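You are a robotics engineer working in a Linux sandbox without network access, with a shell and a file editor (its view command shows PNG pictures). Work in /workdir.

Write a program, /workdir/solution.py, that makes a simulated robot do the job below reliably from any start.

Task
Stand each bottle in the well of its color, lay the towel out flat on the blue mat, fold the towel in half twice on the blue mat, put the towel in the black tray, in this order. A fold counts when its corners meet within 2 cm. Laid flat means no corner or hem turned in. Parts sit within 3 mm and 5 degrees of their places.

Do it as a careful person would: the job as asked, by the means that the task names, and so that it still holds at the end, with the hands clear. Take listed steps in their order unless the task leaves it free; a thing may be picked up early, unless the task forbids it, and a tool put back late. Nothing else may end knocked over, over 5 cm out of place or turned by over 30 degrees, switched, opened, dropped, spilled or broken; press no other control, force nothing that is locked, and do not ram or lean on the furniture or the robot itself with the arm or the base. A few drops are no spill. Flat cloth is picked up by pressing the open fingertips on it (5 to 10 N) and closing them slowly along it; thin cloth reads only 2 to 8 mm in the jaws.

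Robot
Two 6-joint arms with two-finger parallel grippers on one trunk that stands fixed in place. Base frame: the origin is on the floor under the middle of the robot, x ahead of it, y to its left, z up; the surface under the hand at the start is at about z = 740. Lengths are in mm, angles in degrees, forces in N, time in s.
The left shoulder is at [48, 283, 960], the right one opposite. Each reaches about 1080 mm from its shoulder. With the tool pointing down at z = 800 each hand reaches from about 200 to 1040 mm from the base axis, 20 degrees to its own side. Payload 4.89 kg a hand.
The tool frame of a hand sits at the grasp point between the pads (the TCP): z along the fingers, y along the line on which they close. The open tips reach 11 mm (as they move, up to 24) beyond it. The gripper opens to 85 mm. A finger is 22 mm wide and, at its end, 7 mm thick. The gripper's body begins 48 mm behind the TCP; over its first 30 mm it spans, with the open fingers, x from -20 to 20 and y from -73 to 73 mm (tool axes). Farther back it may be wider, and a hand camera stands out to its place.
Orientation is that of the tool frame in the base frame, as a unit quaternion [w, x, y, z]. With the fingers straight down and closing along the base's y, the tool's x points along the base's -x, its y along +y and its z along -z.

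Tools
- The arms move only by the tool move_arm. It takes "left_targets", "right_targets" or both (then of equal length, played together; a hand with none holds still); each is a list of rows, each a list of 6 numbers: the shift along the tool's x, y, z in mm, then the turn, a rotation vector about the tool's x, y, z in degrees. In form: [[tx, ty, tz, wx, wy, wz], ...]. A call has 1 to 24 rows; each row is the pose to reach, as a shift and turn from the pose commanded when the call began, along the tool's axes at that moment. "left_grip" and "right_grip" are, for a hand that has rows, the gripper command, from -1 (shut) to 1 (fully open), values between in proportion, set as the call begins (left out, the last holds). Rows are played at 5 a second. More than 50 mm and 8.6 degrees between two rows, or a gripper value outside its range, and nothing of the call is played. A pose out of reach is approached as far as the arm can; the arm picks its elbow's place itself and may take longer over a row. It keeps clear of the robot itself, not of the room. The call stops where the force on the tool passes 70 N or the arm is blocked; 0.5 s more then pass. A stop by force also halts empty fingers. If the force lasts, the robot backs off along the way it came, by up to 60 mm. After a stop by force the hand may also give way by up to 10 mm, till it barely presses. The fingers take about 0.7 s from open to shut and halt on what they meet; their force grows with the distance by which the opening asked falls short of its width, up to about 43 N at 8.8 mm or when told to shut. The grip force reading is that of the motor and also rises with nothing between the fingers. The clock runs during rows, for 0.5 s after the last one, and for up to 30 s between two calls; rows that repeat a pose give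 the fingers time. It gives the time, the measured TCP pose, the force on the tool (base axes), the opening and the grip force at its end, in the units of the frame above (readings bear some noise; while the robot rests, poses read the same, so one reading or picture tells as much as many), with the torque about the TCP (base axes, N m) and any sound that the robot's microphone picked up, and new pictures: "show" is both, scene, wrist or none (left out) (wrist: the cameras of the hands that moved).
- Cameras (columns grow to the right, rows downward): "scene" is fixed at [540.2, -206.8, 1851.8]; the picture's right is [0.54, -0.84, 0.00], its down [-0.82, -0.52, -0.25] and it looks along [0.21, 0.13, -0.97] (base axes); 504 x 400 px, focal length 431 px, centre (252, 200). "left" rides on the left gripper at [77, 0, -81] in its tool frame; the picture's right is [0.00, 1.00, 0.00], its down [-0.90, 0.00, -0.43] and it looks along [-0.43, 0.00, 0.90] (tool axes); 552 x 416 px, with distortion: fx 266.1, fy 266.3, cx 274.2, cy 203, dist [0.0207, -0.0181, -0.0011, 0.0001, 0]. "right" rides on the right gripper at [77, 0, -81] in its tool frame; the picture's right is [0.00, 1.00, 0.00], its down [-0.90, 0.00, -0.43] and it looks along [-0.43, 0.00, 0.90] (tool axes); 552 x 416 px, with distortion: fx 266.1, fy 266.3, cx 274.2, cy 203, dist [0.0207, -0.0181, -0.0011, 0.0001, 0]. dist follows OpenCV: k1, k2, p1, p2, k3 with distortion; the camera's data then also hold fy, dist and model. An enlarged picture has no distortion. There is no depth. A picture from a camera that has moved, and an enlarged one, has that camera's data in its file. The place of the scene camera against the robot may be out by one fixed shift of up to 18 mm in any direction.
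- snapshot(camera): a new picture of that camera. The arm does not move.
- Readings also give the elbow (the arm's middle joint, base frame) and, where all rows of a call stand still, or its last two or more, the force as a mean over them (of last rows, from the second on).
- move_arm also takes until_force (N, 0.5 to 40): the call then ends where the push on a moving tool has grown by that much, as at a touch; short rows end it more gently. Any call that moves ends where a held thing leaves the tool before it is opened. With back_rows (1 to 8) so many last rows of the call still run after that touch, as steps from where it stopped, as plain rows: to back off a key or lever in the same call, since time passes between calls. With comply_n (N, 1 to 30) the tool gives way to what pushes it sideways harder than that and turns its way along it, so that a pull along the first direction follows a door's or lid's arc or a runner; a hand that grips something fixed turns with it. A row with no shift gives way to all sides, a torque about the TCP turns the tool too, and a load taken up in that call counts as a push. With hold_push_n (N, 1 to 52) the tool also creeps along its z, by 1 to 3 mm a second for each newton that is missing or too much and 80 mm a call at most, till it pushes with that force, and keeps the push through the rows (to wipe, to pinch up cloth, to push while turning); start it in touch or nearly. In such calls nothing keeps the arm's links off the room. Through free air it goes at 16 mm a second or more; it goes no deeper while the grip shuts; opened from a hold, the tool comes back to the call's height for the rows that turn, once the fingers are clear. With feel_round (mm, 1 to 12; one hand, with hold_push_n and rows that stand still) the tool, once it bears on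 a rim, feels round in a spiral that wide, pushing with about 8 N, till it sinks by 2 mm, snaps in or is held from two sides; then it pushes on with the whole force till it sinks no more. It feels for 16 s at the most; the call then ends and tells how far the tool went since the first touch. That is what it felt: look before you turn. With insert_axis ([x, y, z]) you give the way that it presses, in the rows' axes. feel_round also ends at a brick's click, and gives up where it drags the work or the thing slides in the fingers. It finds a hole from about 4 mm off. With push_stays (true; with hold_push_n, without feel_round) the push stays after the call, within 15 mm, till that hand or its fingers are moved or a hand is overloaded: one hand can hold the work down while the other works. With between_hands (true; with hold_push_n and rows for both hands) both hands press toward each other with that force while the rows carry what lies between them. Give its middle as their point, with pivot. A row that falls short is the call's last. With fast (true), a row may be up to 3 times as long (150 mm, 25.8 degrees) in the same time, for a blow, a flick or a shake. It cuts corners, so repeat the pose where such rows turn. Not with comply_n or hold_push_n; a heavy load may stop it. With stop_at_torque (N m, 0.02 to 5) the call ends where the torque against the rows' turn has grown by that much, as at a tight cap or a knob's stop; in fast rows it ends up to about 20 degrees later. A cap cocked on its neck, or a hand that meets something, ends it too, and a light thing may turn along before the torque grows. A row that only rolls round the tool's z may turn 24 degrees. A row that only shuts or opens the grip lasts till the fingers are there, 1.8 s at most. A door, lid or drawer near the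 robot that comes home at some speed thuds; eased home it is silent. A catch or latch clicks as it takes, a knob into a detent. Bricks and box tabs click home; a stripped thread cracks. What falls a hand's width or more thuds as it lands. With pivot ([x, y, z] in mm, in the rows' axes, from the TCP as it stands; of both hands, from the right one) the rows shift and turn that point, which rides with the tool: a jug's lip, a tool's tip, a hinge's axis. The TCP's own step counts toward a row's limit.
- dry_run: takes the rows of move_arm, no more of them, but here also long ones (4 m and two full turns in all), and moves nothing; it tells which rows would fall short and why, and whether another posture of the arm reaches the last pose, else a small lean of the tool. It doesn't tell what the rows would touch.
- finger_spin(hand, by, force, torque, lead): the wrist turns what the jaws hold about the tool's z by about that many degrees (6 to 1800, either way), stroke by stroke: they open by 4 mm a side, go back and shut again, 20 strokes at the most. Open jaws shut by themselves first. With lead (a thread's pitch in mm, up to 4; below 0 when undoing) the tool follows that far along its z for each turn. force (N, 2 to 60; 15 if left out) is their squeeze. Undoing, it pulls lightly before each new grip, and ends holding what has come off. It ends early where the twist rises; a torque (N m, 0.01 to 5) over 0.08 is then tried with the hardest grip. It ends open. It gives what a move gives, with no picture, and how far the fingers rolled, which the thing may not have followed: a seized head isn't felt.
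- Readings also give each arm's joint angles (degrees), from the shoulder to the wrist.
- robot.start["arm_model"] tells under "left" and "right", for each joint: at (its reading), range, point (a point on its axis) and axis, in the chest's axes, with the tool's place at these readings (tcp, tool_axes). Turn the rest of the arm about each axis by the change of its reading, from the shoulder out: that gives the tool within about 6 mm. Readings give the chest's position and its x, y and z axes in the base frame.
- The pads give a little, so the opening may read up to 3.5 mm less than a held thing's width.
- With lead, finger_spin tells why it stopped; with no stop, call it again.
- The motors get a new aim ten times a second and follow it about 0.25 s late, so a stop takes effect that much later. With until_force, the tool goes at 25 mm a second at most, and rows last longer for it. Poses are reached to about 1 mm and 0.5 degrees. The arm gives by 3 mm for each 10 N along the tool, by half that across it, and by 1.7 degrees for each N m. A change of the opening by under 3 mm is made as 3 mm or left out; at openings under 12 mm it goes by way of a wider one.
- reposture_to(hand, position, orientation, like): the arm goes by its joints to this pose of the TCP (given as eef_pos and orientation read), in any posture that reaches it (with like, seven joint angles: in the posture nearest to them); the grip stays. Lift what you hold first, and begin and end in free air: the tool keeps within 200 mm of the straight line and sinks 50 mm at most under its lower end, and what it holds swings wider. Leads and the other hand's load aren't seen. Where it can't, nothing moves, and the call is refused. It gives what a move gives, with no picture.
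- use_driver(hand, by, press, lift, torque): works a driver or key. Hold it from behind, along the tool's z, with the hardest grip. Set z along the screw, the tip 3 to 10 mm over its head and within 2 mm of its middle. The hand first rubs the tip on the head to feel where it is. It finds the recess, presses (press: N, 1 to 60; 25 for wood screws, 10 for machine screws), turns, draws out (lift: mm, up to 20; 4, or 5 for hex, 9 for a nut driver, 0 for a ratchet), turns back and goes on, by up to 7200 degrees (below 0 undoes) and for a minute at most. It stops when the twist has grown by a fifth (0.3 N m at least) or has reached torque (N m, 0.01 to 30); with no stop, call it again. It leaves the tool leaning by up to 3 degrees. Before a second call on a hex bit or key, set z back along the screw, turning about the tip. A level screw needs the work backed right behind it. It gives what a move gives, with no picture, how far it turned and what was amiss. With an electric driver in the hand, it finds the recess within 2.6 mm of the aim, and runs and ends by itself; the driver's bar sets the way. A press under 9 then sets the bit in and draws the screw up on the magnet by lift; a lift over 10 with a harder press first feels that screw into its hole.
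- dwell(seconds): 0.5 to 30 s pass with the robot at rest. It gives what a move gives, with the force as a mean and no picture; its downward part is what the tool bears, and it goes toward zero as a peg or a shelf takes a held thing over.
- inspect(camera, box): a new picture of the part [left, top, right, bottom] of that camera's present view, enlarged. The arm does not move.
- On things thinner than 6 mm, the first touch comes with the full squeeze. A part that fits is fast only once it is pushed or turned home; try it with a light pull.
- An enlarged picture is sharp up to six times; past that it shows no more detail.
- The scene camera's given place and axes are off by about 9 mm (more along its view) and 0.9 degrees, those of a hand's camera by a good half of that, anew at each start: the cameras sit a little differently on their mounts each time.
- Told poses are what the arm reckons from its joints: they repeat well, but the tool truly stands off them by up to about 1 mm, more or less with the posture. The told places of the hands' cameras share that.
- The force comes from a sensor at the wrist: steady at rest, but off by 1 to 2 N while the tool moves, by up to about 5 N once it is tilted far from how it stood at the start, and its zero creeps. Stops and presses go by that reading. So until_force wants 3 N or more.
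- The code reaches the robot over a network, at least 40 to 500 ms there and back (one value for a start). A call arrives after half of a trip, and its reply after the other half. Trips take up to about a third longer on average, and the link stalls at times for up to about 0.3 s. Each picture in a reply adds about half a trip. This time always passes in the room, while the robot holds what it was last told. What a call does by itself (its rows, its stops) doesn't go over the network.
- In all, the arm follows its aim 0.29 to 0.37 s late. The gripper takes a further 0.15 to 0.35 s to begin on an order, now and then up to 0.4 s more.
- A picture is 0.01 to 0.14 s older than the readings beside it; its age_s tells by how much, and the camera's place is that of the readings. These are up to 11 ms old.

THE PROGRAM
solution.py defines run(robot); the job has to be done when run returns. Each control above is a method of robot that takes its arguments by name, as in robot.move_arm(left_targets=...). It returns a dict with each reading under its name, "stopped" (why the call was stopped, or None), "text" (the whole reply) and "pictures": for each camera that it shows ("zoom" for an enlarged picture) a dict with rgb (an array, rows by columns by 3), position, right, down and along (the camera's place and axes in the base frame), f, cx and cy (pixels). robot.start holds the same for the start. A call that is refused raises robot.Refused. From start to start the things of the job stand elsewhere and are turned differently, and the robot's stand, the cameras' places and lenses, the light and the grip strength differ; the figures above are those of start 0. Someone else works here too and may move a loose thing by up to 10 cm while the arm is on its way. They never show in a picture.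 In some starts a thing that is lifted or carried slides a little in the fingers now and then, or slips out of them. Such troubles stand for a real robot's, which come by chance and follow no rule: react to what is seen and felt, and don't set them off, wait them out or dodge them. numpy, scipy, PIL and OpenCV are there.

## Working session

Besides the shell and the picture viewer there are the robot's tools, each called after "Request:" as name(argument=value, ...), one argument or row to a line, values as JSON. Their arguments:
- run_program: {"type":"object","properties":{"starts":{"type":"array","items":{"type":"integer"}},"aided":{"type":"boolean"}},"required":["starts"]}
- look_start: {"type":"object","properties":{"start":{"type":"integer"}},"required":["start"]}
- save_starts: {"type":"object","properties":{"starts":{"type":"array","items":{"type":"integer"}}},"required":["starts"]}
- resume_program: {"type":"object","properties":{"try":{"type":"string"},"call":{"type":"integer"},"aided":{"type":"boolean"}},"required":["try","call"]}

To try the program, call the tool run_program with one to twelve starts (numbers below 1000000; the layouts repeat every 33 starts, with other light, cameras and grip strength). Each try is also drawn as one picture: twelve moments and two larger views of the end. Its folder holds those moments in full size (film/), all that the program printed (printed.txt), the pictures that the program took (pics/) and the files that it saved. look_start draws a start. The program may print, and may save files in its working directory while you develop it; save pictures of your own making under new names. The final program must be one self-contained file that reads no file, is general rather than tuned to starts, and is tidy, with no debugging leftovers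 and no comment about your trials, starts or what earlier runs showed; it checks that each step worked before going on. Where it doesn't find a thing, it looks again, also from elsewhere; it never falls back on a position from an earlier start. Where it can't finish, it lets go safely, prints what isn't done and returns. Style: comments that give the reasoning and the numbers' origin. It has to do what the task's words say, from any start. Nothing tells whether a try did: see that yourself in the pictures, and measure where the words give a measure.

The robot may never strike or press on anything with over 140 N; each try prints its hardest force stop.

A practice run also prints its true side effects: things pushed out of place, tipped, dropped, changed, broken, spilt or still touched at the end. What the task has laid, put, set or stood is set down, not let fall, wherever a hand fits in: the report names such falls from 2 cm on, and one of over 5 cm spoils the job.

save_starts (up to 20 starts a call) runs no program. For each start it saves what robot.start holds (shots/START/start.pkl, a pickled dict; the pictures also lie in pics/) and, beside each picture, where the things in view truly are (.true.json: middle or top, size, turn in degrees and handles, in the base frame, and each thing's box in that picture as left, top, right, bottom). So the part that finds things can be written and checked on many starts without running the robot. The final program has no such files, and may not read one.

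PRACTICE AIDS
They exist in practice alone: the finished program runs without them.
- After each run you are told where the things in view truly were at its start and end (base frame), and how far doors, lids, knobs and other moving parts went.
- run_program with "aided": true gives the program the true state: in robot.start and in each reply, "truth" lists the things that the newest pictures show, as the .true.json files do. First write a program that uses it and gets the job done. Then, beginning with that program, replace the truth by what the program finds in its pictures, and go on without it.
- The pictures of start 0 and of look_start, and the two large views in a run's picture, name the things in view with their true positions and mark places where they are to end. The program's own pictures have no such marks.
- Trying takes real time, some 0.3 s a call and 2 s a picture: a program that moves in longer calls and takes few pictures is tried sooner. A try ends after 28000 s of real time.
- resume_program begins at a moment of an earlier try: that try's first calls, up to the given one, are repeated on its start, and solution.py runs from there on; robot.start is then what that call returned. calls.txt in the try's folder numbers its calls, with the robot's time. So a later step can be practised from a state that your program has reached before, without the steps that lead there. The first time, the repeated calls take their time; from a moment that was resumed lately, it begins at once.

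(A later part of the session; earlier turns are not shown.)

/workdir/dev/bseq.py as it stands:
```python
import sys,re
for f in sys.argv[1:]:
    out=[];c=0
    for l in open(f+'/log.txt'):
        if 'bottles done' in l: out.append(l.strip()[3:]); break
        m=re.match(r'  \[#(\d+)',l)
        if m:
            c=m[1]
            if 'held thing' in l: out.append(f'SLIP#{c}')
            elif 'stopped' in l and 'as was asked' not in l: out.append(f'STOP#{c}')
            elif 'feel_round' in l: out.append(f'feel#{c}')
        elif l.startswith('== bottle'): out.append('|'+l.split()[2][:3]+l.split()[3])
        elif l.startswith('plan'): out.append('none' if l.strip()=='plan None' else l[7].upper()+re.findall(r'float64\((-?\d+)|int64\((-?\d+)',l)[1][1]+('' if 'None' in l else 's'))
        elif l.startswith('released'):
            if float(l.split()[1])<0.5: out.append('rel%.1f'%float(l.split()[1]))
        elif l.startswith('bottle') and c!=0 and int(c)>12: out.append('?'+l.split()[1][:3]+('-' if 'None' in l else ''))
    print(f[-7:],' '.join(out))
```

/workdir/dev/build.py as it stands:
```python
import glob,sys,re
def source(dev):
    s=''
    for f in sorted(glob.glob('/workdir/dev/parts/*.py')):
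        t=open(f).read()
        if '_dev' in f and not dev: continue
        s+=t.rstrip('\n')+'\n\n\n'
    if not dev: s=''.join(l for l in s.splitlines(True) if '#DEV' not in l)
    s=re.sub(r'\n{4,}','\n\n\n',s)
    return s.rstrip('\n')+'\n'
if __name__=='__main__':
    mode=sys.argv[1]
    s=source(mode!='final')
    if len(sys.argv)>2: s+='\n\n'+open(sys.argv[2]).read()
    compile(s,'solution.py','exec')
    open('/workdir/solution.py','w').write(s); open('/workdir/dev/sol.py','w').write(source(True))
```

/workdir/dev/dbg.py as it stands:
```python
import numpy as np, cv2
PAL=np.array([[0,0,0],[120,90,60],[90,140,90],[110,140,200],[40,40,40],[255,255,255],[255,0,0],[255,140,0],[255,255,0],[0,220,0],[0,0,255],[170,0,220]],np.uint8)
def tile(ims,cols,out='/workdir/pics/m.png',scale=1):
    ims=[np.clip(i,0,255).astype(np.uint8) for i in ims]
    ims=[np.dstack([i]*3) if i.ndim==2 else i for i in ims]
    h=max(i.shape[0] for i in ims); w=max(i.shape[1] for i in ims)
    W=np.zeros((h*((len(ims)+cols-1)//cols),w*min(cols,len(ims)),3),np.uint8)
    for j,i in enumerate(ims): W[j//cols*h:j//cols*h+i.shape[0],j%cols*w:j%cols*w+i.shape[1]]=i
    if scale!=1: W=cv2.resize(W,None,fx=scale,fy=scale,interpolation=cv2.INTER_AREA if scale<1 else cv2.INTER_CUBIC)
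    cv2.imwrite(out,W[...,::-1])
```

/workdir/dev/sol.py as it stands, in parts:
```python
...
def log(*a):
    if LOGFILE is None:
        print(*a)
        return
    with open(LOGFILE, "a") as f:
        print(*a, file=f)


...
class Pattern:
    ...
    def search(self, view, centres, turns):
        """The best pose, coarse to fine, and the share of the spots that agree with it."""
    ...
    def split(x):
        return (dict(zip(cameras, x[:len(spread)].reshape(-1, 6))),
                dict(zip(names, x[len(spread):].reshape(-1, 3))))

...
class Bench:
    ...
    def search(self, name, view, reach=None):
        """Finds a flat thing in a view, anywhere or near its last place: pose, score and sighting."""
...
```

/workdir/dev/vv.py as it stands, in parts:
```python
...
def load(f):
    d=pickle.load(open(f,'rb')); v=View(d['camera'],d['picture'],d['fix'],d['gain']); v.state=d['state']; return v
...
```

```bash
cd /workdir/dev; cat > seq.py <<'E'
import sys,re,glob
# compact history of the towel part of the runs
for f in sys.argv[1:]:
    out=[]; on=False
    for l in open(f+'/log.txt'):
        if 'bottles done' in l: on=True; out.append(l.strip()[3:])
        m=re.match(r'T #(\d+) (\S+) (\[\[.*?\]\]) (\S+) (\S+) d01',l)
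        if m and m[2]=='look':
            a=re.search(r'v(\d+) area (\S+)',l); out.append(f'[{m[4][1:] if m[4][0]=="0" else m[4]} v{a[1]}]')
        elif l.startswith('== step'): w=l.split(); out.append('|'+({'0':'','1':'FOLD1','2':'FOLD2','3':'TRAY'}[w[2]]))
        elif l.startswith('span'): out.append('s%.0f'%float(l.split()[1]))
        elif l.startswith('drawn'): out.append('d'+l.split()[1])
        elif l.startswith('did'): out.append(re.sub(r"[\[\]']",'',l.split()[1]).upper())
        elif l.startswith('== all'): out.append('ALLDONE')
        elif l.startswith('SPOILED'): out.append('!!'+re.sub(r'; the comm.*','',l[8:].strip())[-22:].replace(' ','_'))
    print(f.split('/')[-1][4:],' '.join(out))
E
python3 seq.py ../runs/039_start*; python3 bseq.py ../runs/039_start* 2>&1 | tail -12
```

```text
start0 bottles done [] #93 [.27 v49] | [.39 v52] d347 [.42 v55] d444 s458 [.49 v58] !!ld_thing_left_the_tool [.54 v61] | [.45 v64] d347 [.47 v67] d451 s460 [.5 v70] s308 HEAP [.8 v73] | LAY [.91 v77] | !!gers_closed_on_nothing [.85 v81] | !!ld_thing_left_the_tool [.79 v85] | [.48 v88] d433 s453 [.5 v91] s327 HEAP [.8 v94] | LAY [.88 v98] | !!ld_thing_left_the_tool [.27 v102] | [.26 v105] d377 [.31 v108] d366 [.3 v111] d374 [.44 v114] d444 s447 [.51 v117]
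start11 bottles done [] #76 [.25 v38] | [.41 v41] d398 [.45 v44] d438 s449 [.51 v47] s321 HEAP [.78 v50] | LAY [.86 v54] | !!gers_closed_on_nothing [.83 v58] | s334 TURN [.74 v62] | !!ld_thing_left_the_tool [.35 v66] | [.43 v69] d312 [.38 v72] d410 [.35 v75] d419 [.37 v78] d438 s440 [.44 v81] s344 HEAP [.69 v84] | [.45 v87] d442 s446 [.47 v90] s305 HEAP [.64 v93] | [.34 v96] d423 s418 [.47 v99] s293 HEAP
start12 bottles done [] #74 [.27 v38] | [.4 v41] d434 s475 [.43 v44] s330 HEAP [.85 v47] | LAY [.87 v51] | !!gers_closed_on_nothing [.84 v55] | !!gers_closed_on_nothing [.8 v59] | [.46 v62] d431 s452 [.5 v65] s316 HEAP [.83 v68] | !!out_of_reach [.55 v72] | [.41 v75] d427 s426 [.48 v78] !!ld_thing_left_the_tool [.3 v81] | [.44 v84] d438 s451 [.48 v87] s337 HEAP [.4 v90] | !!nd_nothing_to_press_on [.4 v93] | !!nd_nothing_to_press_on [.4 v96] | !!nd_nothing_to_press_on [.4 v99] | !!topped_on_its_way_down [.4 v102] | !!topped_on_its_way_down [.4 v105] | !!nd_nothing_to_press_on [.4 v108] | !!nd_nothing_to_press_on [.4 v111] | !!topped_on_its_way_down [.4 v114] |
start15 bottles done [10] #153 [.27 v120] | [.44 v123] d399 [.5 v126] d441 s460 [.54 v129] s320 HEAP [.78 v132] | !!ld_thing_left_the_tool [.32 v136] | [.34 v139] d391 [.41 v142] d451 s458 [.41 v145] !!ld_thing_left_the_tool [.48 v148] | [.52 v151] d438 s456 [.53 v154] s317 HEAP [.87 v157] | LAY [.88 v161] | !!gers_closed_on_nothing [.83 v165] | [.43 v168] d452 s456 [.48 v171] !!ld_thing_left_the_tool [.54 v174] | [.36 v177] d335
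start16 bottles done [] #81 [.28 v40] | [.41 v43] d377 [.49 v46] d403 [.42 v49] d416 [.41 v52] d412 s443 [.45 v55] s316 HEAP [.78 v58] | LAY [.85 v62] | s333 TURN [.82 v66] | LAY [.86 v70] | s348 [.7 v74] !!no_free_corner_shows [.7 v76] | [.35 v79] d421 [.37 v82] d391 [.41 v85] d432 s437 [.33 v88] s278 HEAP [.53 v91] | [.43 v94] d440 s459 [.45 v97] !!ipped_from_the_fingers
start18 bottles done [] #90 [.28 v40] | [.28 v43] d296 [.41 v46] d446 s456 [.48 v49] !!ld_thing_left_the_tool [.55 v52] | [.44 v55] d441 s452 [.49 v58] s307 HEAP [.79 v61] | LAY [.9 v65] | LAY [.88 v69] | WIPE [.96 v71] | !!ld_thing_left_the_tool [.88 v75] | LAY [.87 v79] | !!gers_closed_on_nothing [.82 v83] | [.43 v86] d448 s455 [.49 v89] s293 HEAP [.72 v92] | LAY [.88 v96] | !!gers_closed_on_nothing [.83 v100] | s302 TURN [.69 v104] | LAY [.86 v108] |
start19 bottles done [] #79 [.25 v38] | [.38 v41] d376 [.44 v44] d437 s467 [.49 v47] s322 HEAP [.81 v50] | LAY [.88 v54] | LAY [.79 v58] | !!ipped_from_the_fingers [.31 v62] | [.44 v65] d454 s457 [.48 v68] s336 HEAP [.77 v71] | LAY [.87 v75] | s338 TURN [.87 v79] | LAY [.87 v83] | s328 TURN [.82 v87] | LAY [.87 v91] | [.37 v94] d425 s435 [.34 v97] !!ld_thing_left_the_tool [.23 v100] | [.41 v103] d440 s443 [.44 v106] !!ld_thing_left_the_tool
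start2 bottles done [] #152 [.27 v70] | [.39 v73] d340 [.42 v76] d435 s442 [.49 v79] s301 HEAP [.87 v82] | LAY [.87 v86] | !!gers_closed_on_nothing [.86 v90] | !!ld_thing_left_the_tool [.77 v94] | LAY [.87 v98] | [.46 v101] d444 s452 [.52 v104] s334 HEAP [.76 v107] | !!ld_thing_left_the_tool [.31 v111] | [.33 v114] d372 [.33 v117] d435 s434 [.45 v120] !!ld_thing_left_the_tool [.48 v123] | [.28 v126] d332 [.36 v129] d370 [.42 v132] d459 s460 [.47 v135] !!ld_thing_left_the_tool
start4 bottles done [] #77 [.28 v38] | [.37 v41] d380 [.48 v44] d426 s435 [.53 v47] s339 HEAP [.84 v50] | LAY [.93 v54] | WIPE [.93 v56] | WIPE [.94 v58] | LAY [.91 v62] | !!gers_closed_on_nothing [.87 v66] | !!ld_thing_left_the_tool [.82 v70] | LAY [.88 v74] | [.33 v77] d416 [.38 v80] d436 s478 [.48 v83] s337 HEAP [.81 v86] | LAY [.92 v90] | WIPE [.97 v92] |FOLD1 [.51 v98] |FOLD2 [.25 v102] |TRAY [.26 v105] [.26 v107] | HEAP [.15 v113] | [.13 v116] !!towel_did_not_hang_out [.15 v119] |
start5 bottles done [] #73 [.3 v38] | [.41 v41] d425 s444 [.5 v44] s333 HEAP [.78 v47] | LAY [.93 v51] | WIPE [.93 v53] | WIPE [.93 v55] | LAY [.88 v59] | !!ld_thing_left_the_tool [.82 v63] | [.43 v66] d435 s442 [.49 v69] s321 HEAP [.76 v72] | LAY [.86 v76] | !!gers_closed_on_nothing [.84 v80] | !!ld_thing_left_the_tool [.78 v84] | [.51 v87] d446 s445 [.5 v90] s314 HEAP [.85 v93] | LAY [.86 v97] | LAY [.85 v101] | !!gers_closed_on_nothing [.83 v105] | LAY [.81 v109] | !!gers_closed_on_nothing [.78 v113] |
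start8 bottles done [] #75 [.27 v38] | [.31 v41] d416 [.38 v44] d412 [.34 v47] d425 s431 [.41 v50] !!ld_thing_left_the_tool [.56 v53] | [.37 v56] d453 s458 [.47 v59] s307 HEAP [.77 v62] | [.4 v65] d430 s438 [.46 v68] s281 HEAP [.77 v71] | LAY [.87 v75] | s342 TURN [.82 v79] | LAY [.84 v83] | LAY [.8 v87] | !!gers_closed_on_nothing [.77 v91] | [.47 v94] d439 s454 [.51 v97] s318 HEAP [.73 v100] | LAY [.89 v104] | WIPE [.91 v106] | LAY
start9 bottles done [] #66 [.25 v36] | [.4 v39] d379 [.39 v42] d421 [.54 v45] d432 s451 [.5 v48] s300 HEAP [.8 v51] | LAY [.9 v55] | WIPE [.91 v57] | LAY [.8 v61] | !!gers_closed_on_nothing [.78 v65] | s328 TURN [.8 v69] | LAY [.87 v73] | LAY [.74 v77] | [.55 v80] d438 s444 [.5 v83] s315 HEAP [.82 v86] | LAY [.88 v90] | LAY [.74 v94] | !!ld_thing_left_the_tool [.67 v98] | [.52 v101] d433 s448 [.5 v104] s312 HEAP [.83 v107] | LAY
_start0 |whi1 R0s |yel1 R35s |yel2 R0s |ora1 R0s |red1 R0s |pur1 R0s SLIP#55 ?pur ?blu ?gre |pur2 R0s |blu1 R0s |gre1 R0s bottles done [] #93
start11 |whi1 R25s |whi2 R0s |yel1 R0s |ora1 R0s |red1 R15s |pur1 R0s |blu1 R15s |gre1 R0s bottles done [] #76
start12 |whi1 R0s |yel1 R15s |ora1 R0s |red1 R25s |red2 R0s |pur1 R15s |blu1 R0s |gre1 R0s bottles done [] #74
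start15 |whi1 R25s |whi2 R0s |yel1 R15s |ora1 R0s |red1 R0s |pur1 R0s |blu1 R0s SLIP#65 ?blu ?gre |blu2 R0s |gre1 R0s |blu3 ?blu- |blu4 ?blu- |blu5 ?blu- |blu6 ?blu- |blu7 ?blu- |blu8 ?blu- |blu9 |blu10 ?blu- |blu11 ?blu- |blu12 ?blu- bottles done [10] #153
start16 |whi1 R25s |whi2 R0s |yel1 R0s |ora1 R35s |ora2 R0s |red1 R0s |pur1 R0s |blu1 R0s |gre1 R15s bottles done [] #81
start18 |whi1 R15s |yel1 R0s |ora1 L15s |ora2 R0s |red1 R0s |pur1 R0s |blu1 R0s |gre1 L0s |gre2 R0s bottles done [] #90
start19 |whi1 R15s |yel1 R0s |ora1 R0s |red1 R15s |pur1 L15s |pur2 R0s |blu1 R0s |gre1 R0s bottles done [] #79
_start2 |whi1 R0s |yel1 R0s SLIP#18 ?yel ?ora ?red ?pur ?blu ?gre |yel2 R0s |ora1 R25s |ora2 R0s |red1 R0s |pur1 R0s |blu1 R0s |gre1 R0s SLIP#85 ?gre |gre2 R0s SLIP#109 SLIP#121 ?gre |gre3 R0s bottles done [] #152
_start4 |whi1 R0s |yel1 R0s |ora1 L0s |ora2 R0s |red1 R0s |pur1 R0s |blu1 R0s |gre1 R15s bottles done [] #77
_start5 |whi1 R0s |yel1 R0s |ora1 R25s |ora2 R0s |red1 R0s |pur1 R0s |blu1 R0s |gre1 R0s bottles done [] #73
_start8 |whi1 R0s |yel1 R0s |ora1 R0s |red1 R0s |pur1 R0s |blu1 R25s |blu2 R0s |gre1 R0s bottles done [] #75
_start9 |whi1 R0s |yel1 R15s |ora1 R0s |red1 R0s |pur1 R0s |blu1 R15s |gre1 R0s bottles done [] #66
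```

```bash
cd /workdir/dev; python3 views.py 4 039s0:73 039s0:77 039s12:47 039s12:51 039s2:82 039s2:86 039s18:65 039s18:69 039s4:54 039s4:58 039s19:54 039s19:58
```

```text
(no output)
```

View /workdir/pics/m.png

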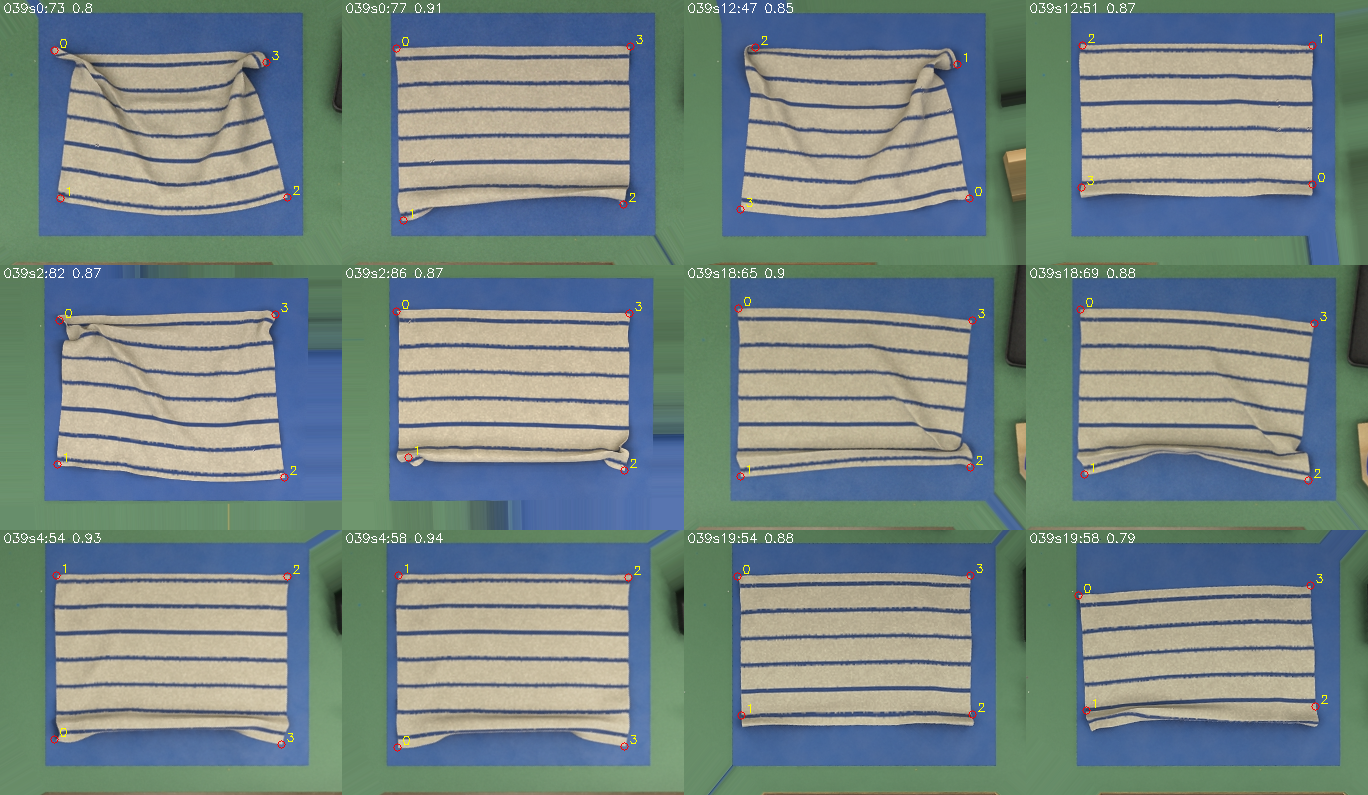

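```bash
cd /workdir/dev; awk '/T #.* look .* v47 /{f=1} f{print} /SPOILED/{if(f)exit}' ../runs/039_start12/log.txt | cut -c1-235 | sed 's/ T\[[^]]*\] lev[-0-9.]*//g' | head -60; cat > /tmp/g.py <<'E'
import sys; sys.path.insert(0,'/workdir/dev')
from vv import *
ims=[]
for s,n in ((12,52),(12,53),(0,78),(0,79),(2,87),(2,88)):
    d=pickle.load(open(f'../runs/039_start{s}/v{n:03d}.pkl','rb')); ims.append(d['picture']['rgb'][...,:3])
cv2.imwrite('../pics/m.png',np.vstack([np.hstack(ims[0::2]),np.hstack(ims[1::2])])[...,::-1])
E
python3 /tmp/g.py
```

```text
T #121 look [[688, -212, 743], [915, -191, 743], [945, 152, 756], [669, 177, 743]] 0.85 777.0 d01 228 d23 277 d03 389 d12 345 max 446 v47 area 0.849 open 1.00 [799.5 -19.2  -0.7] [291.6 388.4] [261.9 333.8] [(912, -190, 0.2), (945, 168
== step 0 TowelJob.flatten #121
  [#122 309.0s/649] L[700.3 163.1 834.1] e[ 2.2  1.9 -1. ] F[-0.3  0.5  0.5] w48.1 R[ 716.4 -190.4  834.1] e[-1.2  0.5 -1. ] F[ 0.5 -0.7  0.7] w48.3 {'left_grip': 0.13, 'right_grip': 0.13} 
  view 48 left
near look left [666.8 176.5] 1.0 -> (array([668.4, 177.8]), 93, 1.0)
  view 49 right
near look right [ 686.2 -212.4] 1.0 -> (array([ 688., -211.]), 84, 1.0)
  [#123 311.1s/653] L[699.5 161.9 767.3] e[-0.2  0.1  0.2] F[-0.6  0.4  0.9] w48.1 R[ 717.6 -190.6  767.2] e[-0.7 -1.1  0.1] F[-0.4 -0.6  0.6] w48.3  
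  [#124 312.7s/658] L[699.8 161.7 764.6] e[ 0.3 -0.2 -2.7] F[-1.8  1.2  9.6] w48.8 R[ 718.  -190.5  764.5] e[ 0.4  0.1 -2.7] F[-1.9 -0.7  8.8] w48.8 {'hold_push_n': 8.0} 
  [#125 314.3s/664] L[699.8 161.5 766.2] e[ 0.  -0.2  1.6] F[-1.4  1.1  9.2] w36.8 R[ 718.1 -190.4  766.3] e[0.1 0.1 1.8] F[-2.  -0.8  8.4] w37.3 {'hold_push_n': 8.0, 'left_grip': -0.15,
  [#126 320.0s/682] L[699.9 161.1 767.7] e[ 0.1 -0.4  1.5] F[-1.9  1.1  8.6] w22.3 R[ 718.3 -190.6  767.4] e[ 0.2 -0.2  1.1] F[-0.5 -0.2  8.1] w22.3 {'hold_push_n': 8.0, 'left_grip': -0.
  [#127 321.6s/687] L[700.8 161.5 767.9] e[0.9 0.4 0.2] F[1.1 1.4 8.2] w11.3 R[ 718.6 -190.6  767.7] e[0.3 0.  0.3] F[ 0.4 -0.1  8.5] w10.8 {'hold_push_n': 8.0, 'left_grip': -0.72,
  [#128 327.4s/708] L[700.4 161.2 767.7] e[-0.4 -0.3 -0.2] F[-0.4  1.1  8.1] w2.8 R[ 718.4 -190.6  767.6] e[-0.2  0.  -0.1] F[0.3 0.3 7.8] w3.2 {'hold_push_n': 8.0, 'left_grip': -1.0,
  [#129 332.7s/730] L[ 966.9  180.7 1045. ] e[ 0.3  0.8 -4.7] F[-0.5  0.6 -0.7] w2.8 R[ 968.3 -186.4 1043.9] e[ 1.7 -0.3 -5.8] F[-0.3 -1.2  0.4] w2.8  
  [#130 337.3s/749] L[751.6 178.2 803.6] e[ 1.5 -1.7 -1.4] F[0.  0.3 0.5] w2.8 R[ 749.6 -186.5  805.1] e[-0.5 -0.4  0.1] F[ 0.6 -0.5  0.4] w2.8  
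  [#131 340.1s/760] L[714.  179.9 778.9] e[ 1.9 -0.   5.9] F[ 2.   1.1 10. ] w2.8 R[ 712.1 -184.4  777.9] e[-0.   1.7  4.9] F[-2.4  1.7 10.4] w3.2  
  [#132 341.6s/767] L[712.5 180.1 779.9] e[-1.5  0.2  1. ] F[0.6 0.6 5.4] w2.8 R[ 711.7 -185.3  778.7] e[-0.4 -0.9  0.8] F[-1.1  0.   5. ] w3.2 {'hold_push_n': 4.0} 
  [#133 343.5s/774] L[705.3 180.  777.7] e[-0.2 -0.1 -2.2] F[-0.3  0.6  0.7] w12.0 R[ 704.7 -185.6  777.4] e[-0.  -0.3 -1.3] F[ 0.7 -0.8  0.3] w12.0 {'hold_push_n': 4.0, 'left_grip': -
  [#134 345.4s/780] L[698.4 179.9 775.5] e[-0.2 -0.2 -2.2] F[-0.1  0.4 -0.1] w23.9 R[ 698.2 -185.1  774.5] e[ 0.4  0.2 -2.9] F[ 0.5 -0.2  0.5] w23.9 {'hold_push_n': 4.0, 'left_grip': -0.44, '
  [#135 347.2s/785] L[691.6 179.8 772. ] e[-0.  -0.3 -3.5] F[-0.1  0.5  0.4] w36.1 R[ 690.6 -185.3  771.8] e[-0.2  0.  -2.7] F[ 0.3 -0.6  0.5] w36.1 {'hold_push_n': 4.0, 'left_grip': -0.15
  [#136 349.1s/791] L[684.7 180.5 769.5] e[ 0.   0.4 -2.5] F[0.  0.2 0.4] w48.1 R[ 683.5 -185.4  769.1] e[-0.4 -0.1 -2.7] F[ 0.4 -0.5 -0.1] w48.1 {'hold_push_n': 4.0, 'left_grip': 0.13, 'r
  [#137 350.8s/795] L[684.5 180.6 839.2] e[-0.1  0.  -0.3] F[-0.3  0.3  0.2] w48.1 R[ 683.9 -185.2  839. ] e[ 0.3  0.1 -0.1] F[-0.5 -0.7 -0.4] w48.1  
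did ['lay']
  [#138 355.2s/800] L[ 469.3  519.3 1000.5] e[-0.7 -0.7  0.5] F[0.1 0.2 0.6] w48.1 R[ 468.4 -519.7  998.8] e[-1.6  0.3 -1.2] F[0.5 0.3 0.1] w48.1  
  view 50 scene
  view 51 scene
T #140 look [[712, -201, 743], [948, -202, 745], [947, 190, 752], [707, 192, 743]] 0.87 761.0 d01 236 d23 240 d03 393 d12 392 max 462 v51 area 0.868 open 1.00 [821.1  -3.4   0.2] [261.7 399.1] [256.  391.7] [(948, -202, 1.0), (950, 192
== step 0 TowelJob.flatten #140
  [#141 360.4s/809] L[920.4 167.2 833.2] e[ 1.2  1.1 -0.4] F[-0.5  0.4  1.1] w54.7 R[ 918.  -171.3  831.1] e[-1.9  1.7 -2.5] F[ 0.2 -0.3  0.5] w55.2 {'left_grip': 0.29, 'right_grip': 0.29} 
  view 52 left
near look left [949.8 191.9] 1.0 -> (array([950.2, 193.4]), 94, 1.0)
  view 53 right
near look right [ 947.9 -201.6] 1.0 -> (array([ 947.9, -203.8]), 90, 1.0)
  [#142 362.6s/812] L[920.1 167.3 765.4] e[-0.1  0.4 -0.2] F[-0.6  0.4  0.5] w54.7 R[ 921.  -174.4  765.8] e[ 0.2 -0.1  0.2] F[-0.1 -0.7  1.1] w55.2  
  [#143 364.1s/817] L[920.3 167.1 763.3] e[ 0.2 -0.2 -2.1] F[-1.7  0.9  9.3] w55.2 R[ 921.3 -174.1  763.4] e[ 0.3  0.3 -2.4] F[-1.4 -0.5  9. ] w55.7 {'hold_push_n': 8.0} 
  [#144 365.7s/824] L[920.6 167.1 765.5] e[0.3 0.  2.2] F[-1.6  1.2  8.7] w42.3 R[ 921.8 -174.2  765.7] e[ 0.5 -0.1  2.3] F[ 0.4 -0.6  9.8] w41.2 {'hold_push_n': 8.0, 'left_grip': -0
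  [#145 368.4s/833] L[920.1 167.3 767.3] e[-0.5  0.2  1.8] F[-0.6  1.2  8.7] w25.5 R[ 921.4 -174.4  767.1] e[-0.4 -0.2  1.4] F[ 0.7 -0.5  8.6] w26.0 {'hold_push_n': 8.0, 'left_grip':
  [#146 370.1s/839] L[921.1 166.8 767.7] e[ 1.  -0.5  0.4] F[-1.5  1.7  8.8] w12.4 R[ 921.3 -174.5  767.6] e[-0.1 -0.1  0.5] F[-1.6 -1.   8.2] w12.4 {'hold_push_n': 8.0, 'left_grip': -0
  [#147 375.9s/864] L[920.9 165.9 767.6] e[-0.2 -0.9 -0.1] F[ 1.7 -1.2  8. ] w4.8 R[ 921.4 -174.6  767.2] e[ 0.1 -0.1 -0.4] F[1.1 0.  7.5] w0.0 {'hold_push_n': 8.0, 'left_grip': -1.0
SPOILED the fingers closed on nothing
```

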